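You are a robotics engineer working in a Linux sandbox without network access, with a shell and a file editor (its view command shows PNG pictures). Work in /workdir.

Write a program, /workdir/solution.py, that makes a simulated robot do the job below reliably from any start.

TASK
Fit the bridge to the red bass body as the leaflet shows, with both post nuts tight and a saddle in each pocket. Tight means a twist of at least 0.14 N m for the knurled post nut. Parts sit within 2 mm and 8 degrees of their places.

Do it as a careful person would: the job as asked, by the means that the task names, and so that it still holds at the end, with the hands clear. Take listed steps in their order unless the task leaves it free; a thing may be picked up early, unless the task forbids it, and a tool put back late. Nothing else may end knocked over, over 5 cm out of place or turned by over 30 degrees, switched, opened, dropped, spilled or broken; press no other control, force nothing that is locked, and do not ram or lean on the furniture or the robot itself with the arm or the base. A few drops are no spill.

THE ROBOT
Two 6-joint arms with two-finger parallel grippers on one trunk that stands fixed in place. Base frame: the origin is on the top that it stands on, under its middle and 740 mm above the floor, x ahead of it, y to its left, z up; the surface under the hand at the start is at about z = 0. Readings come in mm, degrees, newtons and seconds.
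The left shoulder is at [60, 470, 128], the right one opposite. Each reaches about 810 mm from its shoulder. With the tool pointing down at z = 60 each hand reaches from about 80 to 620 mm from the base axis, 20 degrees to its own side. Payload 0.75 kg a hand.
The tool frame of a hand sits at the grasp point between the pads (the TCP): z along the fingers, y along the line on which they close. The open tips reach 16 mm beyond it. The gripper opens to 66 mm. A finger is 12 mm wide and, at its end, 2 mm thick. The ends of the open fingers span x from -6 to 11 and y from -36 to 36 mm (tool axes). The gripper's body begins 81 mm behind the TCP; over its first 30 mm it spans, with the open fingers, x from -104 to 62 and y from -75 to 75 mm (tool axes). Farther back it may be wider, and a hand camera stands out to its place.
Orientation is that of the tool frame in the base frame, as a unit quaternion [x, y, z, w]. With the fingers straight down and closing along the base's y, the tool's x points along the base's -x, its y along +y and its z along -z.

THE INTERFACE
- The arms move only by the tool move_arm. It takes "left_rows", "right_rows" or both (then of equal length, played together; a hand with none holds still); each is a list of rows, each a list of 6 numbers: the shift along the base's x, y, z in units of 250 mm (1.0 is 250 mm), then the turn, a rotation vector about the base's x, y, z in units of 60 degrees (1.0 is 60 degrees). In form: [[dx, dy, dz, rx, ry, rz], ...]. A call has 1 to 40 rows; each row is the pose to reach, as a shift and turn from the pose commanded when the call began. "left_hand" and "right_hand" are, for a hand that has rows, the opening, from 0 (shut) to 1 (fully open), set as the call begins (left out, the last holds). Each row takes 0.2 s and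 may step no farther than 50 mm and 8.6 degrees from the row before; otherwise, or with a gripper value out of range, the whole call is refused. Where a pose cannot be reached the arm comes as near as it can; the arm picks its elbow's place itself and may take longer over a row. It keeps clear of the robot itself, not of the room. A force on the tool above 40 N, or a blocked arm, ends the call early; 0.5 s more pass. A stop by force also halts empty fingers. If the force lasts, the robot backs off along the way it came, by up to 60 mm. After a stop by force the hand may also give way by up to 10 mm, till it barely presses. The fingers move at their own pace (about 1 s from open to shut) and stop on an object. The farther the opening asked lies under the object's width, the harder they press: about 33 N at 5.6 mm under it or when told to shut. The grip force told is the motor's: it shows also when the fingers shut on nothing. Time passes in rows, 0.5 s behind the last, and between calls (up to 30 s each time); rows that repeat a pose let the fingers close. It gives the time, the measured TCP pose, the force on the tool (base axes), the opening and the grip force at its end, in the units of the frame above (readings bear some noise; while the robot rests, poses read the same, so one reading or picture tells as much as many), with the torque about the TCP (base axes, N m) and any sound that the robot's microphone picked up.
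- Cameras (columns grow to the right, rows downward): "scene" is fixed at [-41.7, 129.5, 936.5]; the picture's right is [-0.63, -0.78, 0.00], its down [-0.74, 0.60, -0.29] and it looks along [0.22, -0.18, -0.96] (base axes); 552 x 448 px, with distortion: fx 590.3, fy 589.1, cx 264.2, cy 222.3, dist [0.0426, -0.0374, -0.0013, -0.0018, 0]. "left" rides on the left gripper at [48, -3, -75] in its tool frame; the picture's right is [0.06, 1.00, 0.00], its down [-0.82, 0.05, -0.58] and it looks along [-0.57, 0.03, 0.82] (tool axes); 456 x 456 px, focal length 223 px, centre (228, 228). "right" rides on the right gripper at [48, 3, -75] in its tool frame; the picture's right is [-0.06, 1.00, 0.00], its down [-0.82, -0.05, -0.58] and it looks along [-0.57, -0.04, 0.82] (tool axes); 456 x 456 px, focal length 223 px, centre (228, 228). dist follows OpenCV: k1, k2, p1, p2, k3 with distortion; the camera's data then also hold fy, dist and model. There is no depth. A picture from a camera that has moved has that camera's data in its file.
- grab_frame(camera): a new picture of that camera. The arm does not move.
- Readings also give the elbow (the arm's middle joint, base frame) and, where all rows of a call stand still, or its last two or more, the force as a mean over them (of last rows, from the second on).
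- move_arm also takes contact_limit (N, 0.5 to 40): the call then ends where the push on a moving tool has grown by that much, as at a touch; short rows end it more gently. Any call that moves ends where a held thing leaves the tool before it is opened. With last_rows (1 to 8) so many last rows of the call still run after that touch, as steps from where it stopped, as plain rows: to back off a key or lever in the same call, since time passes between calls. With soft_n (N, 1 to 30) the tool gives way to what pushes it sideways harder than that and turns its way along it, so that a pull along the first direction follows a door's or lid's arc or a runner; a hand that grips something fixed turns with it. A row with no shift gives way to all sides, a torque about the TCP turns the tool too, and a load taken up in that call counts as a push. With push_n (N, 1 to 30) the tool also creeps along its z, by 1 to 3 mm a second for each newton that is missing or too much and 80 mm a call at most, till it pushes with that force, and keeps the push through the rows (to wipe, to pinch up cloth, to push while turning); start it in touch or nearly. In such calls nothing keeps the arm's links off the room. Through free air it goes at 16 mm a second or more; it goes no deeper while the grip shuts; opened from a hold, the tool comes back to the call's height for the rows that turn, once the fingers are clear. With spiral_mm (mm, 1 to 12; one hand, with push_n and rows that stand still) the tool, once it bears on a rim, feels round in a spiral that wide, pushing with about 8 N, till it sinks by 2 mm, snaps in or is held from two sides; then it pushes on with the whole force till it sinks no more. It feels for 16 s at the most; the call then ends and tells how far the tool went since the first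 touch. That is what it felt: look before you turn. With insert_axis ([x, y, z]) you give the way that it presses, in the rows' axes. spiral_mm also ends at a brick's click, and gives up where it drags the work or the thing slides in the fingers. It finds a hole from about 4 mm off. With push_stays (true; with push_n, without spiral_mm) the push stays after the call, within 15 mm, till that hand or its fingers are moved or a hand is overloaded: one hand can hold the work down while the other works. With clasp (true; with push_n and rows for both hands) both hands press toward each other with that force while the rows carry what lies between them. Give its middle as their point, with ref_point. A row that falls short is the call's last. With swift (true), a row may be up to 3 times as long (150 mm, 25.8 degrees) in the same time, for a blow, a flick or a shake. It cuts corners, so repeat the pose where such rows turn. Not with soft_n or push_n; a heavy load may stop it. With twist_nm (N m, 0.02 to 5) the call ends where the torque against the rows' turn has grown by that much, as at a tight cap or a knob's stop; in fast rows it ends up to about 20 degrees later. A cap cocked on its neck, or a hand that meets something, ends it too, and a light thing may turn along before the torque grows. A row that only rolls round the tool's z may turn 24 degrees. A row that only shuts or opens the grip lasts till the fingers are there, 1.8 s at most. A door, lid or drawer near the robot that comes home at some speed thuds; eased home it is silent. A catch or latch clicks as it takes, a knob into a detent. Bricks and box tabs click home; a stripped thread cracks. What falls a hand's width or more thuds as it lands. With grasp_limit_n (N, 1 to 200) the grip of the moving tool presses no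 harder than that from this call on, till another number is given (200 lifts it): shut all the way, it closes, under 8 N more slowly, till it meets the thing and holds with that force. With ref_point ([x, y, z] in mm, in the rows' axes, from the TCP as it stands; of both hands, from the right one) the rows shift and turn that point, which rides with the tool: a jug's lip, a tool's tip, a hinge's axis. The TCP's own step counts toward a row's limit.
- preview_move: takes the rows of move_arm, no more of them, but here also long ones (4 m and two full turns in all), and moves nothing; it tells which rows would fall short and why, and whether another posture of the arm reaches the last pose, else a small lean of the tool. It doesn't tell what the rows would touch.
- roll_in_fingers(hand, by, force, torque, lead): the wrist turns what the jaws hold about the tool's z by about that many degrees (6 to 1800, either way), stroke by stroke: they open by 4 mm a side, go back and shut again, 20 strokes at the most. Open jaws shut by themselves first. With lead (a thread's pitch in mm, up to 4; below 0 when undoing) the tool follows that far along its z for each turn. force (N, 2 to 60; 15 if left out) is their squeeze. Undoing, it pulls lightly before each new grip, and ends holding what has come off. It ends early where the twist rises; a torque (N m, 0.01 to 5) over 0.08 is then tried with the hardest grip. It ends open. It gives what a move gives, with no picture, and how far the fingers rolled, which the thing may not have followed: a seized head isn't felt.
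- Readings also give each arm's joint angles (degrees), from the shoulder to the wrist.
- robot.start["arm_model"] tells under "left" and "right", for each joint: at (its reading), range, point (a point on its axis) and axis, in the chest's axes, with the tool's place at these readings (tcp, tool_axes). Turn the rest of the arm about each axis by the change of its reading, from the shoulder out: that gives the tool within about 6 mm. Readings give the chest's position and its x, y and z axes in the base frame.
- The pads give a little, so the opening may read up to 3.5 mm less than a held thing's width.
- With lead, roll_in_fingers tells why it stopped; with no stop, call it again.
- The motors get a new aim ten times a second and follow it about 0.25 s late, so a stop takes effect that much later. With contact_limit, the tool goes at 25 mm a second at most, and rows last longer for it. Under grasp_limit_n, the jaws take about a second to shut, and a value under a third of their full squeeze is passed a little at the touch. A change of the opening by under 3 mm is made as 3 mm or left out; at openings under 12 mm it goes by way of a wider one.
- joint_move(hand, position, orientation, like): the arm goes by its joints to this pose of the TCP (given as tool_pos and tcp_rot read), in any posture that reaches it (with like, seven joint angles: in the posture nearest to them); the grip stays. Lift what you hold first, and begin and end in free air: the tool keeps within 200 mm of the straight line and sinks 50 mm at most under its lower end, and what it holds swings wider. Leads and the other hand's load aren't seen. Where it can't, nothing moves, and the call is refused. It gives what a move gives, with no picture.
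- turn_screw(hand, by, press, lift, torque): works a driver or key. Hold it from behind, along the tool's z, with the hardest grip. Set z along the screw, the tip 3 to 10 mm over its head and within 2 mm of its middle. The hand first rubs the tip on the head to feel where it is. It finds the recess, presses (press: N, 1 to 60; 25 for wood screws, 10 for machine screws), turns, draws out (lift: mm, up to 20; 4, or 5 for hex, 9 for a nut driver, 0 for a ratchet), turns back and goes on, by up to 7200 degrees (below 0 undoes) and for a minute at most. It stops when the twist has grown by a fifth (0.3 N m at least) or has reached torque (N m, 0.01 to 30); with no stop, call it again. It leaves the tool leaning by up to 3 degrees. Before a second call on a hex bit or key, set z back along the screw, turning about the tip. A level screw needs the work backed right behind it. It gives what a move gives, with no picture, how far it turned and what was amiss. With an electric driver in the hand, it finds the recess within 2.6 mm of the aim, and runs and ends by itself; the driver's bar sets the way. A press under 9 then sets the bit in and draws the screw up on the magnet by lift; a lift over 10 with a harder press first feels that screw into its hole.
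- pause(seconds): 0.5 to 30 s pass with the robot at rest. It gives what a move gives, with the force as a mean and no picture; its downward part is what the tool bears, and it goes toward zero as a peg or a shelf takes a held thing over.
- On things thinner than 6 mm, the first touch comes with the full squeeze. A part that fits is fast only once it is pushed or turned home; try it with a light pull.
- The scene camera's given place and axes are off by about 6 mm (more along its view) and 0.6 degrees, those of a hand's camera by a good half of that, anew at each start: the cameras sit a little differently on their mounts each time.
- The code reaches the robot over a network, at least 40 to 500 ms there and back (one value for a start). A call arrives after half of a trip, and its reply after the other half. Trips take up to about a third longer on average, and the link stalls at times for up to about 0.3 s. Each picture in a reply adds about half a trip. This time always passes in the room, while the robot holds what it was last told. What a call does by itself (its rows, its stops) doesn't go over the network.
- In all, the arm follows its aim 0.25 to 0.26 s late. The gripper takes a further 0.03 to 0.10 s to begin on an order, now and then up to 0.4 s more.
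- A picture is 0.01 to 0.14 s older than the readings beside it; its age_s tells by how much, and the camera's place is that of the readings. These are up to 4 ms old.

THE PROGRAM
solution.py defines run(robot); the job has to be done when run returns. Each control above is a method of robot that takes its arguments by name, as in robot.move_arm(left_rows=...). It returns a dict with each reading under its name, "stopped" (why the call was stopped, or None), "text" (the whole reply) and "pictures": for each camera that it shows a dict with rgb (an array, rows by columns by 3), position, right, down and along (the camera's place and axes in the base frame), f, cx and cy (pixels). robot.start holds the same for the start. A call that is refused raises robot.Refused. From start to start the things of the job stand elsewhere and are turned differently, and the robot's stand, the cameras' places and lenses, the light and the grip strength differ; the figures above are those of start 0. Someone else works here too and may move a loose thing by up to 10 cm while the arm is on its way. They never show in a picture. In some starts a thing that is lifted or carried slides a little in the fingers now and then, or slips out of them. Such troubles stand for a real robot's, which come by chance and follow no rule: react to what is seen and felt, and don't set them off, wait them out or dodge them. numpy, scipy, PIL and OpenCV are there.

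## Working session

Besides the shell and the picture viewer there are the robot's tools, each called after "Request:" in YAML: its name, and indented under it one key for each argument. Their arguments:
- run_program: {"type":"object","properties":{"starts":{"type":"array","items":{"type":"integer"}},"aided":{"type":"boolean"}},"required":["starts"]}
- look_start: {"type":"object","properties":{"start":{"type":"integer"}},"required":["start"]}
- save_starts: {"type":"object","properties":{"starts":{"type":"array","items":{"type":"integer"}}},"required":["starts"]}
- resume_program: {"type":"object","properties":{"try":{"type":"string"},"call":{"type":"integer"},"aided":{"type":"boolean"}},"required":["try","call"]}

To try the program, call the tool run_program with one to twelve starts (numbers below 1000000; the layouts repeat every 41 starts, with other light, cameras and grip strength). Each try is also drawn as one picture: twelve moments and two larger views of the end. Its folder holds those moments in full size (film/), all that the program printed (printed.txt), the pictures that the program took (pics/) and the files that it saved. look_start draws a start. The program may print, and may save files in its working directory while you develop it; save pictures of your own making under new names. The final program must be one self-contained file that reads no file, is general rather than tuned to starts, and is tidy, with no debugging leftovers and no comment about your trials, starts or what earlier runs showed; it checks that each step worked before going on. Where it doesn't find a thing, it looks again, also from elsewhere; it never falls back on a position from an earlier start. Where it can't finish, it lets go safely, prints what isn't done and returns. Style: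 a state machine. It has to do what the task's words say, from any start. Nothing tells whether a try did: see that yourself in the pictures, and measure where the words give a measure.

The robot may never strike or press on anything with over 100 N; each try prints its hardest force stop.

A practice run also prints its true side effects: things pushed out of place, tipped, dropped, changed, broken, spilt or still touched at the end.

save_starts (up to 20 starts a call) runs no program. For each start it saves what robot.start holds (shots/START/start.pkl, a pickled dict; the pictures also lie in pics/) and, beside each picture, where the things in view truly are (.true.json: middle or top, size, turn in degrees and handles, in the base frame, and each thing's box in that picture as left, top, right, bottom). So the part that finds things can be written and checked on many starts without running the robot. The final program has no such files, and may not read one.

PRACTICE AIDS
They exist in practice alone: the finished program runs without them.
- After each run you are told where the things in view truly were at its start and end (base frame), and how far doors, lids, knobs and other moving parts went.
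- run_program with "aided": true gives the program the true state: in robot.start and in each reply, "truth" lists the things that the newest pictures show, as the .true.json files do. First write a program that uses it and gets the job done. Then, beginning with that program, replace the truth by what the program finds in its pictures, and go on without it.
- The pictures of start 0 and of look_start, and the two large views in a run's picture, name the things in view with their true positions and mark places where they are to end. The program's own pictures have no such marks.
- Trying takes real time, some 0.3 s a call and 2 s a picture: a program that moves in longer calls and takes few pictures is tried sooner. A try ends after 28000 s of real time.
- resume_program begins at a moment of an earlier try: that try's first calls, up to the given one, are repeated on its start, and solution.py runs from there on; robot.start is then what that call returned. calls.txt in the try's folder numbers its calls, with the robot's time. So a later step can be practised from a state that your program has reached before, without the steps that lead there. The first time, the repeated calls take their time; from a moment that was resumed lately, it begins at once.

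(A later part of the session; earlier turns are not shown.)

```bash
cd /workdir && cat src/5_cell.py
```

```text
# ------------------------------------------------------------------ moving, seeing and planning

# width between the pads, opening on the way down, the tips' height, the part's middle along the tool's x
Grip = namedtuple('Grip', 'width opening height along')
GRIPS = {'bar': Grip(28, 42, 1.8, 3.), 'nut': Grip(17, 30, 1.8, 0.5), 'saddle': Grip(12, 26, 5.2, 2.5)}
SPINS = {'bar': 180, 'nut': 30, 'saddle': 90}               # between the ways of closing the fingers on a part
LEANS = (0, 6, -6, 12, -12, 18, -18, 25, -25, 32, -32, 40, -40)
HOVER = 40.
FITTED_BAR = BAR_EDGES + np.eye(12)[2] * WHEEL_TOP
# grip: the tool's pose in the part's frame; across: the part's axis between the pads; direct: it can be fitted so
Plan = namedtuple('Plan', 'cost arm grip across direct')


def grip_pose(kind, lean):
    """The tool's pose in the frame of a part that stands upright."""
    grip = GRIPS[kind]
    middle = grip.along if lean == 0 else 3.5
    height = max(grip.height, 1.2 + 5.5 * abs(np.sin(np.radians(lean))))
    return shift(z=height + 2.5) @ turn(y=lean) @ DOWN @ shift(-middle, 0, 2.5 - TIP)


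def backed(T, distance):
    return T @ shift(z=-distance)


class Slot:
    """A part's place, in the body's frame.  A nut is `started` once it hangs on its thread."""

    def __init__(self, kind, x, y, z):
        self.kind, self.pose = kind, shift(x, y, z)
        self.started, self.filled, self.twists = False, False, []


class Cell:
    """The robot and what it knows of the table.

    `parts` are the loose parts, `part` is the one in work, `held` its pose in the tool's frame while it is
    held.  `mirages` are places where something proved not to be a part.
    """

    def __init__(self, robot):
        self.robot = robot
        self.left, self.right = self.arms = [Arm(robot, side) for side in ('left', 'right')]
        self.arm = self.fitter = self.right
        self.calibration = Calibration(self.arms)
        self.body = self.part = self.plan = self.held = self.slot = None
        self.terrain, self.parts, self.mirages = Terrain(), [], []
        self.slots = [Slot('bar', 0, 0, WHEEL_TOP)] + [Slot('nut', x, 0, WHEEL_TOP + BAR_TOP) for x in POSTS]
        self.slots += [Slot('saddle', x, y, WHEEL_TOP + BAR_TOP - POCKET_DEPTH) for x, y in POCKETS[::-1]]

    # ---- getting about

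    def hull(self, arm):
        spheres = hand_hull(arm.opening)
        if self.held is not None and self.plan.arm is arm:
            spheres = np.vstack([spheres, carried(self.held, part_hull(self.part.kind))])
        return spheres

    def gap(self, T, hull, parts=()):
        return self.terrain.clearance(carried(T, hull), parts) if self.terrain.built else 99.

    def drawn_in(self, arm, q, height, radius):
        """Joint angles like q, with the tool at least this high and at most this far from the shoulder."""
        T = arm.true_pose(q)
        outward = (T[:3, 3] - arm.shoulder) * [1, 1, 0]
        for pull in range(int(max(0, norm(outward) - radius)), 300, 15):
            via = arm.solve(shift(*-pull * outward[:2] / norm(outward), max(0, height - T[2, 3])) @ T, q)
            if via is not None:
                return via
        return q

    def route(self, arm, goal):
        """Aims that lead to the goal, as clear of everything as can be."""
        hull, routes = self.hull(arm), []
        for rank, (height, radius) in enumerate([(0, 999), (110, 999), (140, 520), (190, 440), (250, 360), (320, 330)]):
            for ends in ((0, 1), (0,), (1,))[:3 if rank else 1]:
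                stops = [arm.aim] + [self.drawn_in(arm, (arm.aim, goal)[end], height, radius) for end in ends] + [goal]
                aims = [q for a, b in zip(stops, stops[1:]) if norm(a - b) > 0.01 for q in arm.sweep(a, b)] or [goal]
                poses = [arm.true_pose(q) for q in [arm.aim] + aims]
                poses += [moved(A, between(B, A) / 2) for A, B in zip(poses, poses[1:])]
                gaps = [min(self.gap(T, hull), T[2, 3] - TIP - 10) for T in poses]
                allowed = min(20, gaps[0] - 1, gaps[len(aims)] - 1)
                if min(gaps) >= allowed:
                    return aims
                routes.append((allowed - min(gaps), len(routes), aims))
        DBG.note('tight route', round(min(routes)[0], 1), round(allowed, 1))  #dbg
        return min(routes)[2]

    def travel(self, arm, T, rows=12, opening=None):
        """Takes the tool to T through free air, and lets it settle there."""
        goal = arm.solve(T)
        if goal is None:
            raise Setback('a pose is out of reach')
        for other in self.arms:
            if other is not arm:
                self.park(other)
        self.arm = arm
        arm.settle(self.route(arm, goal), rows, lead=False, trust=0.3, opening=opening)

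    def park(self, arm):
        rest = shift(320, np.sign(arm.shoulder[1]) * 400, 290) @ DOWN
        if norm(arm.tool[:3, 3] - rest[:3, 3]) > 60:
            self.arm = arm
            arm.follow(self.route(arm, arm.solve(rest)))

    def viewpoint(self, arm, target, distances, heading, ahead):
        """A reachable pose, clear of everything, from which the camera sees the target above the fingers; or None."""
        outward = np.degrees(np.arctan2(*(target - arm.shoulder)[1::-1]))
        for distance, lean in product(distances, (0, 12, -12, 24, 36)):
            attitude = turn(z=outward + heading) @ turn(y=-lean) @ DOWN
            ray = (attitude @ turn(y=-ahead))[:3, 2]
            T = shift(*target - distance * ray - attitude[:3, :3] @ arm.mount[:3, 3]) @ attitude
            clear = self.gap(T, hand_hull(FULL_OPENING)) > 25 and T[2, 3] > (60 if self.terrain.built else 170)
            if clear and arm.stretch(T) > 12 and arm.solve(T) is not None:
                return T
        return None

    # ---- seeing

    @staticmethod
    def find_fingers(views):
        """Sets the camera's place on the gripper from the open fingers' outline in these pictures."""
        edges, arm, mounts = finger_edges(FULL_OPENING), views[0].arm, []
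        for view in views:
            view.refresh()
            view.hidden[:] = False
            fit = max((fit_edges(view, lambda eye: edges, view.tool, [5, 5, 5, .02, .02, .02], view.tool @ shift(x, y),
                                 (8, 5, 3, 2, 1.5, 1.5)) for x in (-6, -2, 2, 6) for y in (-4, 0, 4)),
                      key=lambda fit: fit.matched)
            DBG.note('fingers', arm.side, fit.matched, round(fit.share, 2), between(fit.pose, view.tool)[:3])  #dbg
            mounts.append((fit.share, between(inverse(fit.pose) @ view.pose, arm.mount)[:3]))
        best = max(share for share, _ in mounts)
        if best < 0.6:
            raise Setback(f'the {arm.side} camera does not show its fingers')
        change = np.median([change for share, change in mounts if share > best - 0.1], axis=0)
        arm.first_mount = shift(*change) @ arm.first_mount

    def sight_body(self, view):
        """Looks for the body's marks anywhere in the picture and calibrates the arm by them.  Returns the picture."""
        view.refresh()
        spread = [30, 30, 15, 5, 5, 20]
        X = find_body(view, spread, self.body and self.body.pose)
        if X is not None:
            self.cover_fitted(view, X)
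            fit = fit_edges(view, EDGES['body'], X, spread, reaches=(2, 1.5, 1.5))
            DBG.note('body', view.arm.side, fit.matched, round(fit.share, 2), between(fit.pose, np.eye(4)))  #dbg
            if fit.share > 0.85 and fit.matched >= 70:
                self.body = self.body or Thing('body', flattened(fit.pose))
                self.calibration.add_pose(view, self.body, fit)
                self.calibration.solve()
        return view

    def cover_fitted(self, view, site, first=0):
        for slot in self.slots[first:]:
            if slot.filled:
                view.cover(placed(site @ slot.pose, CORNERS[slot.kind]))

    def sight_parts(self, view):
        """Pairs the parts in a picture with the known ones, however far off the arm reads, and calibrates by them."""
        view.refresh()
        self.cover_fitted(view, self.body.pose)
        found = find_parts(view)[0]
        pairs = [(part, X) for kind, X in found for part in self.parts
                 if part.kind == kind and norm((part.pose - X)[:2, 3]) < 50]
        offsets = np.array([(part.pose - X)[:2, 3] for part, X in pairs] + [np.zeros(2)])
        agree = norm(offsets[:, None] - offsets[:-1]) < 13
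        best = np.argmax(agree.sum(axis=1) - norm(offsets) / 25)
        pairs = [pair for pair, agrees in zip(pairs, agree[best]) if agrees]
        for kind, X in found:
            if not any(X is other for _, other in pairs):
                self.parts.append(Thing(kind, shift(*offsets[best]) @ X))
                pairs.append((self.parts[-1], X))
        for part, X in pairs:
            self.calibration.add_bearing(view, part, X, 3. if part.kind == 'bar' else 1.5)
        self.calibration.solve()

    def notice(self, view):
        """Brings the loose parts and the terrain up to date.  Returns the parts in the picture with their poses."""
        view.refresh()
        self.cover_fitted(view, self.body.pose)
        found, clear = find_parts(view)
        self.terrain.add(view, clear)
        table, around = view.colours().table, np.r_[[[0, 0, 0]], circle([0, 0, 0], 9, ANY, 8)[:, :3]]
        self.parts = [part for part in self.parts if norm(part.middle - view.pose[:3, 3]) > 1.5 * view.pose[2, 3]
                      or not view.lookup(table, view.project(part.middle + around)).all()]
        view.refresh()
        return [(self.known(kind, X), X) for kind, X in found]

    def known(self, kind, X):
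        """The loose part at X, which is entered in the list if it is new."""
        for part in self.parts:
            if part.kind == kind and norm(part.middle - middle_of(kind, X)) < 18:
                return part
        DBG.note('new', kind, X[:3, 3])  #dbg
        self.parts.append(Thing(kind, X))
        return self.parts[-1]

    def levels(self, kind, point):
        """The heights on which a part that shows at this point may lie."""
        return np.unique(self.terrain.around(point, 40 if kind == 'bar' else 9)[:, 2].clip(0, POST_TOP))

    def rummage(self, view, kind, point):
        """Looks round a point for a fallen part, also on the body and the bridge, and enters it in the list."""
        view.refresh()
        self.cover_fitted(view, self.body.pose, 1)
        known = [part.middle for part in self.parts] + self.mirages
        spots = self.terrain.around(point, 130)
        spots = np.vstack([spots + [offset, offset, 7] for offset in (0, 2)])
        for spot in likely_spots(view, kind, spots[spots[:, 2] < 80]):
            pixel = view.project(spot[:3, 3])
            if all(norm(view.on_level(pixel, middle[2]) - middle) > 13 for middle in known):
                fit = max(fallen_fits(view, kind, spot, self.levels(kind, spot[:3, 3])),
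                          key=lambda fit: credit(view, kind, fit))
                DBG.note('rummage', kind, fit.matched, round(credit(view, kind, fit), 2), between(fit.pose, np.eye(4)))  #dbg
                DBG.show(view, fit, 'rummage')  #dbg
                if credit(view, kind, fit) > 0.7:
                    self.parts.append(Thing(kind, fit.pose, doubtful=True))
                    return

    def judge(self, views):
        """How well these pictures bear out the likeliest pose of the part in work, and that pose."""
        kind, middle = self.part.kind, self.part.middle
        guesses, near = [self.part.pose], middle + np.mgrid[-14:15:2, -14:15:2, :1].reshape(3, -1).T
        for view in views:
            view.refresh()
            self.cover_fitted(view, self.body.pose, 1)
            for spot in islice(likely_spots(view, kind, near), 1):
                fits = fallen_fits(view, kind, spot, self.levels(kind, middle))
                guesses += [fit.pose for fit in sorted(fits, key=lambda fit: -credit(view, kind, fit))[:5]]
        verdicts = sorted((fit_in_all(views, kind, X) for X in guesses), key=lambda verdict: -verdict[0])
        DBG.note('judge', [(round(float(s), 2), int(tilt_of(X)), int(X[2, 0] * 90), int(middle_of(kind, X)[2])) for s, X in verdicts[:9]], between(verdicts[0][1], np.eye(4)), DBG.truth(self))  #dbg
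        return verdicts[0]

    def enter(self, part, X):
        """Enters a part in the list at the pose X, in place of any double."""
        part.pose = X
        self.parts = [other for other in self.others(part)
                      if other.kind != part.kind or norm(other.middle - part.middle) > 10] + [part]

    def resight(self, view, afresh=False):
        """Measures the part in work anew; afresh, also a little way off and turned any way round."""
        part, kind = self.part, self.part.kind
        seen = [X for known, X in self.notice(view) if known.kind == kind and norm(known.middle - part.middle) < 25]
        flat = lies_flat(kind, part.pose)
        spread = [4, 4, 1.2, 0.5, 0.5, 15] if flat else [4, 4, 2, 3, 3, 5]
        if kind == 'nut' and tilt_of(part.pose) < 45:
            spread[5] = 0.01
        self.cover_fitted(view, self.body.pose, 1)
        fits = [fit_edges(view, EDGES[kind], part.pose, spread, shift(z=z) @ part.pose) for z in (0, 2.5, -2.5)]
        if afresh and tilt_of(part.pose) < 3:
            fits += [search_edges(view, kind, [X @ turn(z=yaw) for yaw in RESTS[kind][0][1]], spread)
                     for X in [part.pose] + seen]
        elif afresh:
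            fits.append(search_edges(view, kind, [part.pose], spread))
        fit = max(fits, key=quality)
        DBG.note('measure', kind, fit.matched, round(fit.share, 2), round(credit(view, kind, fit), 2), between(fit.pose, np.eye(4)), DBG.truth(self) if afresh else '')  #dbg
        DBG.show(view, fit, kind)  #dbg
        if (credit(view, kind, fit) < 0.55) if afresh else (fit.share < (0.3 if kind == 'nut' else 0.5)):
            raise Setback(f'the {kind} is not as it was')
        change = between(fit.pose, part.pose)
        self.enter(part, fit.pose if afresh or not flat else moved(part.pose, change * [1, 1, 0, 0, 0, 1]))
        return shift(z=fit.pose[2, 3] - part.pose[2, 3]) @ part.pose

    def sight_held(self, view):
        """Measures anew how the part sits in the fingers.  Returns whether the picture shows that clearly."""
        kind, was = self.part.kind, view.tool @ self.held
        if view.opening < GRIPS[kind].width - 4:
            raise Setback(f'the {kind} has slipped out')
        starts = [view.tool @ shift(x, 0, z) @ self.held for x, z in ((0, 0), (2.5, 0), (-2.5, 0), (0, 3), (0, 6))]
        fit = max((fit_edges(view, EDGES[kind], was, [2, 0.4, 1, 1, 3, 1], X, frame=view.tool) for X in starts),
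                  key=lambda fit: credit(view, kind, fit) - 0.02 * norm((fit.pose - was)[:3, 3]))
        DBG.note('in hand', fit.matched, round(fit.share, 2), round(credit(view, kind, fit), 2), 'change', between(inverse(view.tool) @ fit.pose, self.held), 'at', (inverse(view.tool) @ fit.pose)[:3, 3], 'width', view.opening)  #dbg
        DBG.show(view, fit, 'held')  #dbg
        clear = credit(view, kind, fit) > (0.7 if kind == 'saddle' else 0.45)
        if clear:
            self.held = inverse(view.tool) @ fit.pose
        return clear

    def site(self, view):
        """The body's pose as this picture shows it, by its marks and by the bar once that is on."""
        self.cover_fitted(view, self.body.pose, 1)
        edges = np.vstack([BODY_EDGES, FITTED_BAR[::3]]) if self.slots[0].filled else BODY_EDGES
        fits = []
        for x, y in sorted(np.mgrid[-8:9:4, -8:9:4].reshape(2, -1).T.tolist(), key=norm):
            fits.append(fit_edges(view, lambda eye: edges, self.body.pose @ shift(x, y), [3, 3, 1.5, 0.3, 0.3, 1.5],
                                  reaches=(6, 4, 3, 2, 1.5, 1.5)))
            if fits[-1].share > 0.8:
                break
        fit = max(fits, key=lambda fit: fit.matched)
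        DBG.note('site', fit.matched, round(fit.share, 2), between(fit.pose, self.body.pose))  #dbg
        DBG.show(view, fit, 'site')  #dbg
        if fit.share < 0.55 or fit.matched < 35:
            self.body = None
            raise Setback('the body is not where it was')
        self.body = Thing('body', flattened(fit.pose))
        if self.slot.kind == 'saddle':
            fit = fit_edges(view, lambda eye: FITTED_BAR, fit.pose, [0.3, 0.3, 0.1, 0.03, 0.03, 0.3], reaches=(1.5, 1.5))
        return fit.pose

    def sits(self, view, slot):
        """Whether the picture shows the slot's part in its place."""
        view.refresh()
        kind, place = slot.kind, self.site(view) @ slot.pose
        view.refresh()

        def model(eye):
            edges = EDGES[kind](eye)
            return edges[edges[:, 2] > POCKET_DEPTH + 0.5] if kind == 'saddle' else edges

        spread = [0.2, 0.2, 3, 0.1, 0.1, 0.01] if kind == 'nut' else [0.3, 0.3, 3, 1, 1, 1]
        fit = max((fit_edges(view, model, place @ shift(z=z), spread) for z in (0, 3, 6)), key=quality)
        off = between(fit.pose, place)
        DBG.note('fitted', kind, fit.matched, round(fit.share, 2), round(credit(view, kind, fit), 2), off, DBG.truth(self))  #dbg
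        DBG.show(view, fit, 'fitted' + kind)  #dbg
        there = credit(view, kind, fit) > (0.3 if kind == 'nut' else 0.6)
        return there and norm(off[:2]) < 1.5 and off[2] < 1.5 and norm(off[3:]) < 4

    # ---- planning

    def others(self, part):
        return [other for other in self.parts if other is not part]

    def plans(self, part):
        """Ways to take hold of a part."""
        kind, hull, others = part.kind, hand_hull(GRIPS[part.kind].opening), self.others(part)
        for spin in range(0, 360, SPINS[kind]):
            across = rotation([0, 0, spin])[:, 1]
            x, y, slope = part.pose[:3, :3] @ across
            upright = shift(*part.middle) @ turn(z=np.degrees(np.arctan2(-x, y))) @ inverse(MIDDLE[kind])
            for lean, arm in product(LEANS if abs(slope) < 0.5 else (), self.arms):
                low = upright @ grip_pose(kind, lean)
                stretch = min(arm.stretch(low), arm.stretch(backed(low, HOVER)) + 4)
                if stretch < 11:
                    continue
                grip = inverse(part.pose) @ low
                askew = 180 - tilt_of(grip)
                direct = arm is self.fitter and askew < 4 and (kind != 'saddle' or spin % 180 == 0)
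                gap = min(self.gap(low, hull, others), self.gap(backed(low, HOVER / 2), hull, others))
                cost = crowding(gap) + 0.02 * max(0, 30 - gap) + 0.15 * abs(lean) + 0.15 * max(0, 20 - stretch)
                cost += 8 * (not direct) + 0.5 * max(0, askew - 55) + 20 * abs(slope)
                cost += 0.006 * norm(between(low, arm.tool)[3:])
                cost += sum(6 if norm(between(low, T)[3:]) < 15 else 2 for T in part.tried)
                yield Plan(cost, arm, grip, across, direct)

    def best_plan(self, part):
        for plan in sorted(self.plans(part), key=lambda plan: plan.cost):
            q = plan.arm.solve(part.pose @ plan.grip)
            if q is not None and abs(q[5]) < 160:
                return plan
        return None

    def free_spot(self):
        """Where to set the held part down, as near upright as the hand can lean, for the fitting hand to take it."""
        kind, arm, others = self.part.kind, self.plan.arm, self.others(self.part)
        hull, body, spots = hand_hull(GRIPS[kind].opening), part_hull(kind), []
        grips = [turn(z=spin) @ grip_pose(kind, 0) for spin in range(0, 360, 90 if kind == 'nut' else 180)]
        lean = np.degrees(np.arctan2(self.held[0, 2], -self.held[2, 2]))
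        righted = resting(kind, pose(axes=rotation((np.clip(lean, -40, 40) - lean) * self.held[1, :3])))
        for x, y in np.mgrid[100:440:20, -200:240:20].reshape(2, -1).T:
            if self.gap(shift(x, y), part_hull('nut'), others) < 12:
                continue
            for yaw in range(0, 360, 30):
                X = lying(x, y, yaw)
                T = X @ righted @ inverse(self.held)
                cost = 0.01 * norm((X - arm.tool)[:2, 3]) + 0.01 * norm(between(T, arm.tool)[3:])
                cost += crowding(self.gap(X, body, others), 25) / 3 + crowding(self.gap(T, hull, others), 14)
                cost += crowding(arm.stretch(backed(T, HOVER)) - 12, 25) / 4
                cost += min(crowding(self.gap(X @ grip, hull, others), 14) for grip in grips)
                cost += crowding(self.fitter.stretch(backed(X @ grips[0], HOVER)) - 12, 25) / 4
                spots.append((cost, len(spots), X @ righted))
        for cost, _, X in sorted(spots):
            q = arm.solve(X @ inverse(self.held))
            if q is not None and abs(q[5]) < 160:
                DBG.note('spot', round(cost, 1), between(X, np.eye(4))[PLANAR])  #dbg
                return X
        raise Setback(f'there is no room to set the {kind} down')
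```

```bash
cd /workdir && cat src/6_job.py src/9_run.py src/debug.py
```

```text
# ------------------------------------------------------------------ the state machine

# how far above its place a part first meets the posts or the pocket's rim
ENTRY = {'bar': POST_TOP - WHEEL_TOP, 'nut': POST_TOP - WHEEL_TOP - BAR_TOP, 'saddle': POCKET_DEPTH}
STROKE = 168.                               # the wrist turns a nut from minus this angle to plus this angle
NUT_OPENING = 32.
TIGHT = 0.14                                # N m
MOST_STATES = 80                            # that may go into one part


class Job(Cell):
    """Each state is a method that returns the next state, or raises a Setback."""

    def __init__(self, robot):
        super().__init__(robot)
        self.surveys = self.searches = self.heading = 0

    def run(self):
        state, spent = self.survey, Counter()
        while state:
            spent[self.slot] += 1
            if spent[self.slot] > MOST_STATES or self.surveys > 6 or self.searches > 2:
                state = self.finish
            try:
                DBG.state(self, state)  #dbg
                state = state()
            except (Setback, self.robot.Refused) as setback:
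                print('Setback:', setback)
                state = {self.finish: None, self.recover: self.survey}.get(state, self.recover)
        for slot in self.slots:
            if not slot.filled:
                print(f'Not done: the {slot.kind} at {slot.pose[0, 3]:+.0f} mm along the bridge.')

    # ---- finding things

    def survey(self):
        """Looks the table over with both hands' cameras, calibrates the arms, and maps what stands about."""
        self.body, self.parts, views = None, [], {arm: [] for arm in self.arms}
        inward = 25 * (self.surveys % 3)
        self.surveys += 1
        for arm in (self.right, self.left) if self.held is None else (self.arm,):
            side = np.sign(arm.shoulder[1])
            for x, y, lean in ((450, 190, 25), (430, 170, 0), (280, 170, 0), (120, 170, 0)):
                self.travel(arm, shift(x - inward, side * (y - inward), 235) @ turn(y=-lean) @ DOWN,
                            opening=FULL_OPENING if self.held is None else None)
                views[arm].append(arm.look())
            if self.held is None:
                self.find_fingers(views[arm])
            for view in views[arm]:
                self.sight_body(view)
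        if self.body is None:
            self.seek_body(views)
        if self.held is None:
            helper, self.fitter = sorted(self.arms, key=lambda arm: arm.stretch(self.body.pose @ DOWN))
            middle, distances = placed(self.body.pose, [0, -40, 45]), range(260, 420, 20)
            for arm, headings in ((self.fitter, (0, 90, -90, 180)), (helper, (0, -35, 35))):
                views[arm] += [self.sight_body(view) for view in self.views_of(arm, middle, headings, distances[:6])]
                if arm is helper and self.parts:
                    nearest = sorted((part.middle for part in self.parts), key=lambda p: norm(p - helper.shoulder))
                    views[arm] += self.views_of(arm, np.mean(nearest[:3], axis=0), (0, 90, -90), distances)
                for view in views[arm][::-1]:
                    self.sight_parts(view)
        self.terrain = Terrain()
        for arm in self.arms:
            if sum(sighting.arm is arm for sighting in self.calibration.sightings) > 3:
                for view in views[arm]:
                    self.notice(view)
        self.terrain.build(self.body.pose, self.slots)
        DBG.world(self)  #dbg
        return self.choose if self.held is None else self.set_down

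    def seek_body(self, views):
        """Looks for the body's marks from more sides, over the middle of what these pictures show red."""
        cells = Terrain.CELLS + [0, 0, BODY_TOP]
        red = np.any([view.lookup(view.colours().red, view.project(cells)) for arm in views for view in views[arm]], 0)
        if red.any():
            middle = np.median(cells[red], axis=0)
            arm = self.nearer_arm(middle)
            for view in self.views_of(arm, middle, (0, 90, -90, 45, -45, 180), range(300, 420, 20)):
                views[arm].append(self.sight_body(view))
                if self.body:
                    return
        raise Setback('the body is not in sight')

    def nearer_arm(self, target):
        if self.held is not None:
            return self.arm
        return max(self.arms, key=lambda arm: min(0, 540 - norm(target - arm.shoulder)) + 40 * (arm is self.arm))

    def views_of(self, arm, target, headings, distances, ahead=22):
        """Pictures of a target from those of these sides that the arm can reach."""
        for heading in headings:
            T = self.viewpoint(arm, target, distances, heading, ahead)
            if T is not None:
                self.travel(arm, T, opening=FULL_OPENING if self.held is None else None)
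                yield arm.look()

    def choose(self):
        """Picks the next empty place, in the leaflet's order, and a part for it: one on the body, or the handiest."""
        self.part, self.slot = None, next((slot for slot in self.slots if not slot.filled), None)
        self.terrain.build(self.body.pose, self.slots)
        if self.slot is None:
            return self.review
        if self.slot.started:
            return self.screw
        plans = {part: self.best_plan(part) for part in self.parts if part.kind == self.slot.kind}
        costs = {part: (plan.cost if plan else 30) + 8 * len(part.tried) - 60 * (part.middle[2] > BODY_TOP)
                 for part, plan in plans.items() if plan or part.doubtful}
        if not costs:
            return self.search
        self.part = min(costs, key=costs.get)
        return self.examine if self.part.doubtful else self.approach

    def retrace(self):
        """Looks round the place where the part in work was lost, till it turns up."""
        kind, place, known = self.part.kind, self.part.middle, list(self.parts)
        wanted = sum(slot.kind == kind and not slot.filled for slot in self.slots)
        place[2] = self.terrain.around(place, 20)[:, 2].clip(0, POST_TOP).mean()

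        def found():
            alike = [part for part in self.parts if part.kind == kind]
            return len(alike) >= wanted or any(part not in known for part in alike)

        for heading, distance in ((0, 270), (0, 180), (90, 180), (-90, 180), (180, 180), (30, 200), (-30, 200)):
            if found():
                break
            for view in self.views_of(self.nearer_arm(place), place, [heading], range(distance, 420, 20), ahead=12):
                self.notice(view)
                if not found() and distance < 250:
                    self.rummage(view, kind, place)
        for part in self.parts:
            part.doubtful |= part not in known and self.part.doubtful
        return self.choose

    def search(self):
        """Looks all over the table and the body for a part of the kind wanted."""
        self.searches += 1
        kind, site, known, self.mirages = self.slot.kind, self.body.pose[:3, 3], list(self.parts), []
        targets = [np.array([x, y, 0.]) for x in (60, 220, 380, 540) for y in (-320, -160, 0, 160, 320)]
        targets.sort(key=lambda target: norm(target - site - [100, 170, 0]))
        for target in targets + [placed(self.body.pose, [0, y, BODY_TOP]) for y in (0, 0, -120)]:
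            self.heading = wrapped(self.heading + 70, 170)
            distances = range(200 if target[2] else 260, 520, 40)
            for view in islice(self.views_of(self.nearer_arm(target), target, (self.heading, 0), distances, 14), 1):
                self.notice(view)
                if target[2] or self.searches > 1:
                    self.rummage(view, kind, target)
            if any(part.kind == kind and part not in known for part in self.parts):
                self.searches -= 1
                break
        return self.choose

    def examine(self):
        """Looks from several sides at a part that may have toppled, to tell how it lies."""
        part, arm = self.part, self.nearer_arm(self.part.middle)
        headings = np.array([0, 110, -110, 55, -55]) + 25 * len(part.tried)
        views = list(islice(self.views_of(arm, part.middle, headings, range(150, 330, 15)), 3))
        for slot in self.slots:
            near = norm(middle_of(part.kind, self.body.pose @ slot.pose) - part.middle) < 12
            if near and slot.kind == part.kind != 'nut' and not slot.filled:
                if sum(self.sits(view, slot) for view in views) > len(views) / 2:
                    self.parts, slot.filled = self.others(part), True
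                    return self.choose
        score, X = self.judge(views) if views else (0, None)
        if score < 0.55:
            self.parts = self.others(part)
            self.mirages.append(part.middle)
            return self.retrace
        part.doubtful = False
        self.enter(part, X)
        return self.approach

    # ---- fetching a part

    def approach(self):
        """Hovers over the part until a close look has settled how to take it."""
        for attempt in range(6):
            plan = self.best_plan(self.part)
            if plan is None:
                raise Setback(f'the {self.part.kind} is out of reach')
            DBG.note('plan', self.part.kind, plan.arm.side, round(plan.cost, 1), plan.direct, between(self.part.pose @ plan.grip, DOWN))  #dbg
            self.plan, hover = plan, backed(self.part.pose @ plan.grip, HOVER)
            off = between(hover, plan.arm.tool)
            if attempt and norm(off[:3]) < 12 and norm(off[3:]) < 10:
                return self.grasp
            self.travel(plan.arm, hover, opening=GRIPS[self.part.kind].opening)
            self.resight(plan.arm.look(), afresh=True)
        raise Setback(f'the {self.part.kind} does not stay put')

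    def grasp(self):
        """Steers the fingers down round the part, shuts them and lifts it."""
        arm, grip, kind = self.arm, self.plan.grip, self.part.kind
        arm.glide(backed(self.part.pose @ grip, 14), rows=20, trust=0.5)
        X = self.resight(arm.look())
        for _ in range(4):
            arm.land(X @ grip, [0.9, 1.4, 1.2, 1, 1, 1.5])
            X = self.resight(arm.look())
            DBG.note('grasp off', arm.miss(X @ grip))  #dbg
            if (np.abs(arm.miss(X @ grip)) < [1.8, 3, 2.3, 3, 3, 4]).all():
                break
        else:
            raise Setback(f'the fingers do not get round the {kind}')
        middle = inverse(arm.tool) @ X @ MIDDLE[kind]
        squaring = np.degrees(np.cross(middle[:3, :3] @ self.plan.across, [0, 1, 0]))
        arm.set_fingers(0)
        if not -2.5 < arm.opening - GRIPS[kind].width < 1.8:
            raise Setback(f'the fingers did not shut on the {kind}')
        self.held = moved(middle, np.r_[0, -middle[1, 3], 0, squaring]) @ inverse(MIDDLE[kind])
        self.parts = self.others(self.part)
        arm.glide(arm.in_reach(backed(arm.tool, HOVER)), rows=8, trust=0.3)
        self.sight_held(arm.look())
        if not self.plan.direct:
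            return self.set_down
        return {'bar': self.fit_bar, 'nut': self.start_nut, 'saddle': self.fit_saddle}[kind]

    def set_down(self):
        """Sets the held part down where the fitting hand can take it."""
        arm, X = self.arm, self.free_spot()
        self.travel(arm, shift(z=25) @ X @ inverse(self.held))
        clear = self.sight_held(arm.look())
        arm.glide(shift(z=4) @ X @ inverse(self.held), rows=20, trust=0.5)
        for depth in (0.5, 1.5, 3):
            arm.glide(shift(z=-depth) @ X @ inverse(self.held), trust=0)
            if (arm.tool @ self.held - X)[2, 3] < 1.2:
                break
        self.part = Thing(self.part.kind, flattened(arm.tool @ self.held), tilt_of(X) > 3 or not clear)
        self.parts.append(self.part)
        self.let_go()
        return self.examine if self.part.doubtful else self.approach

    def let_go(self):
        self.arm.set_fingers(GRIPS[self.part.kind].opening)
        self.held = None
        self.withdraw()

    def withdraw(self):
        self.arm.glide(self.arm.in_reach(backed(self.arm.true_pose(self.arm.aim), HOVER)), rows=8, trust=0.3)

    # ---- fitting a part

    def seat_for(self, site, angle):
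        """The tool's pose that puts the held part in its place; for a nut, with the wrist rolled to this angle."""
        place, arm = site @ self.slot.pose, self.fitter
        if self.slot.kind == 'nut':
            T = arm.in_reach(place @ DOWN @ shift(z=-TIP))
            q = arm.solve(T)
            return place @ DOWN @ turn(z=0 if q is None else angle - arm.clockwise * q[5]) @ shift(*-self.held[:3, 3])
        seats = [place @ turn(z=spin) @ inverse(self.held) for spin in (0, 180)]
        return max(seats, key=lambda T: -T[:3, 0] @ site[:3, 0])

    def sight_seat(self):
        """Takes a picture of the held part and of the site.  Returns the tool's pose that seats the part."""
        view, kind = self.fitter.look(), self.slot.kind
        if not self.sight_held(view):
            raise Setback(f'the {kind} does not show clearly in the fingers')
        if tilt_of(self.held) < 170 or kind == 'nut' and (abs(self.held[0, 3]) > 2.5 or self.held[2, 3] > TIP + 6.5):
            raise Setback(f'the {kind} has slid in the fingers')
        X = view.tool @ self.held
        view.cover(placed(X, CORNERS[kind]))
        site = self.site(view)
        DBG.note('part from place', between(X, site @ self.slot.pose), DBG.truth(self))  #dbg
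        return self.seat_for(site, self.fitter.rolled)

    def over(self, seat, height):
        return self.fitter.in_reach(shift(z=height) @ seat)

    def height_over(self, seat):
        return (self.fitter.tool - seat)[2, 3]

    def line_up(self):
        """Brings the held part just above its place.  Returns the tool's pose that seats it."""
        arm, kind = self.fitter, self.slot.kind
        self.travel(arm, self.over(self.seat_for(self.body.pose, -STROKE), ENTRY[kind] + 18))
        seat = self.sight_seat()
        arm.glide(self.over(seat, ENTRY[kind] + 9), trust=0.7)
        arm.land(self.over(seat, ENTRY[kind] + 3.5), [0.8, 0.8, 1.5, 0.4, 0.4, 0.6], 5)
        return self.sight_seat()

    def fit_bar(self):
        """Slips the bar over both posts and lowers it onto their wheels."""
        arm, seat = self.fitter, self.line_up()
        for _ in range(6):
            arm.settle(arm.line(self.over(seat, ENTRY['bar'] - 5), 1.), trust=0)
            seat = self.sight_seat()
            if self.height_over(seat) < ENTRY['bar'] - 1.5:
                arm.settle(arm.line(self.over(seat, -1), 1.), trust=0)
                seat = self.sight_seat()
                if self.height_over(seat) < 2.5:
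                    return self.inspect
            arm.land(self.over(seat, ENTRY['bar'] + 3), [0.8, 0.8, 2, 0.5, 0.5, 0.6], 3)
            seat = self.sight_seat()
        raise Setback('the bar does not go over the posts')

    def fit_saddle(self):
        """Lowers the saddle into its pocket."""
        arm, seat = self.fitter, self.line_up()
        for _ in range(6):
            arm.settle(arm.line(self.over(seat, -0.5), 0.7), trust=0)
            DBG.note('pressed', between(arm.tool, seat))  #dbg
            place = seat @ self.held
            self.sight_held(arm.look())
            if self.height_over(place @ inverse(self.held)) < 2.2:
                return self.inspect
            arm.land(self.over(seat, ENTRY['saddle'] + 3), [0.8, 0.8, 2, 0.5, 0.5, 0.6], 3)
            seat = self.sight_seat()
        raise Setback('the saddle does not go into its pocket')

    def inspect(self):
        """Lets the part go and checks that it sits in its place."""
        self.let_go()
        self.slot.filled = self.sits(self.fitter.look(), self.slot)
        if not self.slot.filled:
            self.doubt(self.slot)
        return self.choose

    def doubt(self, slot):
        """Counts a slot's part as loose again, to be examined."""
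        slot.started = slot.filled = False
        self.parts.append(Thing(slot.kind, self.body.pose @ slot.pose, doubtful=True))

    def start_nut(self):
        """Sets the nut on its post, gives it the first turn, and pulls lightly to try if the thread has taken it."""
        arm, seat = self.fitter, self.line_up()
        for _ in range(4):
            arm.settle(arm.line(self.over(seat, ENTRY['nut'] - 4), 0.7), trust=0)
            DBG.note('pressed', between(arm.tool, seat))  #dbg
            self.slot.started = True
            arm.roll(STROKE, 10)
            turned = arm.tool
            arm.glide(arm.in_reach(shift(z=6) @ turned), rows=16, trust=0)
            DBG.note('turned', between(turned, seat)[:3], 'pulled', between(arm.tool, turned), arm.opening)  #dbg
            if self.height_over(turned) < 3:
                arm.set_fingers(NUT_OPENING)
                self.held = None
                return self.screw
            self.slot.started = False
            arm.roll(-STROKE)
            seat = self.sight_seat()
        raise Setback('the thread does not take the nut')

    def get_round_nut(self, angle, along, height):
        """Rolls the wrist to this angle over the nut on its post, and steers the open fingers down round it."""
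        arm = self.fitter

        def aim(site, rise=0.):
            T = site @ self.slot.pose @ shift(z=height + rise + TIP) @ DOWN
            return arm.in_reach(T @ turn(z=yaw_of(inverse(T) @ arm.tool)) @ shift(x=-along))

        if norm(arm.miss(aim(self.body.pose))[:3]) > 25:
            self.travel(arm, aim(self.body.pose, 25), opening=NUT_OPENING)
        else:
            arm.follow(arm.line(arm.in_reach(shift(z=8) @ arm.true_pose(arm.aim))))
        arm.roll(angle)
        T = aim(self.site(arm.look()))
        arm.land(T, [0.9, 1.3, 1.3, 1, 1, 3])
        DBG.note('centre', arm.miss(T), DBG.truth(self))  #dbg
        if (np.abs(arm.miss(T)[:3]) > 3).any():
            raise Setback('the fingers do not get round the nut')

    def shut_on_nut(self):
        self.fitter.set_fingers(0)
        if self.fitter.opening < GRIPS['nut'].width - 4:
            self.doubt(self.slot)
            raise Setback('the nut is off its post')

    def screw(self):
        """Runs the nut down, a stroke of the wrist at a time, till the twist rises."""
        self.get_round_nut(-STROKE, 0.7, 3.2)
        self.shut_on_nut()
        stopped = self.fitter.roll(STROKE, 10, twist_nm=0.1)
        self.fitter.set_fingers(NUT_OPENING)
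        return self.tighten if stopped else self.screw

    def tighten(self):
        """Takes the nut low and with the pads' middle, and turns it on in small steps, measuring the twist."""
        arm, slot, twists = self.fitter, self.slot, []
        self.get_round_nut(-40, 2.2, 2.2)
        friction = np.mean([arm.nudge() for _ in range(4)])
        self.shut_on_nut()
        while len(twists) < 24 and sum(twist > TIGHT / 2 for twist in twists) < 14:
            twists.append(arm.nudge() - friction)
        arm.set_fingers(NUT_OPENING)
        slot.twists.append(np.convolve(twists, np.ones(3) / 3, 'valid').max())
        DBG.note('tight', round(friction, 3), np.array(twists), np.array(slot.twists), arm.reply[arm.side + '_gripper_force'], DBG.truth(self))  #dbg
        if slot.twists[-1] < 0.6 * TIGHT:
            return self.screw
        if slot.twists[-1] < 1.2 * TIGHT and sum(twist > 0.6 * TIGHT for twist in slot.twists) < 4:
            return self.tighten
        if max(slot.twists) < TIGHT:
            print(f'Not sure: the fingers slip on a nut at {max(slot.twists):.2f} N m.')
        slot.filled = True
        self.withdraw()
        return self.choose

    # ---- ending, and setbacks

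    def review(self):
        """Looks at the finished bridge from several sides, till each nut and saddle has been seen in its place."""
        self.slot, unseen, middle = self.slots[-1], self.slots[1:], placed(self.body.pose, [0, 0, 60])
        for view in self.views_of(self.fitter, middle, (-50, 130, 40, -140, 0), range(170, 400, 20), 6):
            unseen = [slot for slot in unseen if not self.sits(view, slot)]
            if not unseen:
                return self.finish
        for slot in unseen:
            if slot.kind == 'nut':
                slot.filled = False
            else:
                self.doubt(slot)
        return self.choose

    def recover(self):
        """Gets the hand clear after a setback, and finds out if it still holds its part."""
        arm, part = self.arm, self.part
        if self.held is not None:
            arm.set_fingers(0)
            if self.slot.started or arm.opening < GRIPS[part.kind].width - 4:
                part.pose, part.doubtful, self.held = arm.tool @ self.held, True, None
        elif part in self.parts:
            part.tried.append(arm.tool)
            part.doubtful = True
        if self.held is None and self.slot:
            arm.set_fingers(max(arm.opening, GRIPS[self.slot.kind].opening))
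        if arm.tool[2, 3] < 110:
            arm.play(arm.line(arm.in_reach(backed(arm.tool, HOVER))))
        if self.body is None or not self.terrain.built:
            return self.survey
        if self.held is not None:
            return self.set_down
        return self.retrace if part and part not in self.parts and not self.slot.started else self.choose

    def finish(self):
        """Sets down what is still held and takes both hands away."""
        for _ in range(3):
            try:
                if self.held is not None:
                    self.set_down()
            except Setback:
                self.recover()
        for arm in (self.arm, *self.arms):
            self.park(arm)


def run(robot):
    robot = DBG.begin(robot)  #dbg
    Job(robot).run()
    DBG.end()  #dbg

# ------------------------------------------------------------------ development only
import pickle, os, sys, time
np.set_printoptions(precision=2, suppress=True, linewidth=200)
class Logged:
    def __init__(s, robot): s._r = robot; s.start = robot.start; s.Refused = robot.Refused; s.n = 0; s.log = []
    def __getattr__(s, name):
        if name.startswith('_'): raise AttributeError(name)
        f = getattr(s._r, name)
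        def call(**k):
            o = f(**k); s.n += 1
            s.log.append((name, {a: b for a, b in k.items()}, {a: b for a, b in o.items() if a != 'pictures'}))
            if name not in ('grab_frame', 'preview_move') and (o.get('stopped') or name != 'move_arm' or set(k) & {'push_n', 'spiral_mm', 'twist_nm'}):
                print('   #%d' % s.n, name, {a: b for a, b in k.items() if 'rows' not in a}, 'stopped:', o.get('stopped'), '|', ' '.join(l for l in o['text'].split('\n') if 'sound' in l or 'heard' in l))
            elif 'sound' in o.get('text', ''): print('   #%d' % s.n, 'SOUND', [l for l in o['text'].split('\n') if 'sound' in l])
            return o
        return call
    def __reduce__(s): return (int, (0,))
class Debug:
    robot = None; fits = {}; count = 0; quiet = False
    def note(s, *a):
        if not s.quiet: print('#%d' % (s.robot.n if s.robot else 0), *a)
    def fit(s, view, fit, points, good, shown):
        if len(s.fits) > 1500: del s.fits[next(iter(s.fits))]
        s.fits[id(fit.covariance)] = (fit.covariance, view.project(points), good, shown)
    looks = {}
    def look(s, arm):
        s.looks[s.robot.n] = (arm.side, arm.joints, arm.opening, arm.errors, arm.first_mount, arm.balance)
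    def landing(s, arm):
        s.last_landing = between(arm.true_pose(arm.joints), arm.true_pose(arm.aim))
    def show(s, view, fits, name, half=None, sc=None):
        fits = [f for f in ([fits] if isinstance(fits, Fit) else fits) if id(f.covariance) in s.fits]
        U = np.vstack([s.fits[id(f.covariance)][1][s.fits[id(f.covariance)][3]] for f in fits] + [np.zeros((0, 2))])
        if not len(U): U = np.array([[0, 0], [456, 456.]])
        lo, hi = U.min(0), U.max(0); half = half or int(max(40, (hi - lo).max() / 2 + 15)); c = ((lo + hi) / 2).astype(int)
        sc = 300 / half / 2 * (1.5 if half > 70 else 1)
        im = cv2.copyMakeBorder((255 * (view.rgb[..., ::-1] / 255.) ** .75).astype(np.uint8), half, half, half, half, 0)[c[1]:c[1] + 2 * half, c[0]:c[0] + 2 * half]
        im = cv2.resize(im, None, fx=sc, fy=sc, interpolation=cv2.INTER_CUBIC)
        for f in fits:
            _, uv, good, shown = s.fits[id(f.covariance)]
            for u, g, sh in zip(uv - c + half, good, shown):
                if sh: cv2.circle(im, tuple(np.round(((u + .5) * sc - .5) * 16).astype(int)), 13, (255, 255, 0) if g else (255, 0, 255), -1, cv2.LINE_AA, 4)
        if s.robot is None: s.image = im; return
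        os.makedirs('dbg', exist_ok=True); s.count += 1
        cv2.imwrite('dbg/%03d_%s.png' % (s.robot.n, name), im)
    def world(s, job):
        for a in job.arms: print(a.side, 'errors', a.errors)
        print('body', between(job.body.pose, np.eye(4))[PLANAR], 'parts', [(p.kind, *np.round(between(p.pose, np.eye(4))[PLANAR]).astype(int).tolist()) for p in job.parts])
        print('chi', [(x.arm.side[0] + x.thing.kind[:2], round(float(norm(Calibration.linearise(x)[0])), 1)) for x in job.calibration.sightings if x.thing.kind == 'body' or norm(Calibration.linearise(x)[0]) > 2])
        h = job.terrain.height; im = cv2.applyColorMap((255 * np.sqrt(np.minimum(h, 265) / 265)).astype(np.uint8), cv2.COLORMAP_VIRIDIS)
        im = cv2.resize(im.transpose(1, 0, 2)[::-1], None, fx=2, fy=2, interpolation=cv2.INTER_NEAREST)
        for p in job.parts:
            for x, y, z, r in carried(p.pose, part_hull(p.kind)):
                cv2.circle(im, (int((x + 100) / 2), int((480 - y) / 2)), int(r / 2), {'bar': (255, 255, 255), 'nut': (0, 0, 255), 'saddle': (0, 255, 255)}[p.kind], -1)
        cv2.imwrite('terrain.png', im)
    def state(s, job, state):
        print('#%d' % s.robot.n, '==', state.__name__, job.slots.index(job.slot) if job.slot else '')
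        job.next = state.__name__
        s.checkpoint(job, job.next)
    def checkpoint(s, job, name):
        import copy
        j = copy.copy(job)
        if j.terrain is not None:
            j.terrain = copy.copy(j.terrain); j.terrain.distance = None
        os.makedirs('ck', exist_ok=True)
        class P(pickle.Pickler):
            def persistent_id(self, o):
                return o.__name__ if isinstance(o, type) and globals().get(o.__name__) is o and o.__module__ == __name__ else None
        import gzip
        with gzip.open('ck/%03d_%s.pkl' % (s.robot.n, name), 'wb', 1) as f: P(f, protocol=1).dump(j)
    def load(s, path, robot=None):
        import gzip
        class U(pickle.Unpickler):
            def persistent_load(self, name): return globals()[name]
        with gzip.open(path, 'rb') as f: j = U(f).load()
        if j.terrain.built and j.body: j.terrain.build(j.body.pose, j.slots)
        j.robot = robot
        for a in j.arms: a.robot = robot
        return j
    def truth(s, job):
        T = s.robot.log[-1][2].get('truth') if s.robot else None
        if not T: return ''
        bar = [t for t in T if t['name'] == 'bridge bar']; c = job.fitter.tool[:3, 3]
        t = min(T, key=lambda t: norm(np.array(t['centre']) - c))
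        return 'TRUE', t['centre'], t['yaw'], t['tilt']
    def resume(s, run, call, robot):
        import glob
        robot.n = call
        return s.load(sorted(glob.glob('/workdir/runs/%s/ck/%03d_*.pkl' % (run, call)), key=os.path.getmtime)[-1], robot)
    def begin(s, robot):
        s.robot = Logged(robot); s.t0 = time.time(); return s.robot
    def end(s):
        pickle.dump((s.robot.start, s.robot.log, s.looks), open('log.pkl', 'wb')); print('calls', s.robot.n, 'real s', round(time.time() - s.t0), 'cpu', round(time.process_time()))
DBG = Debug()
```

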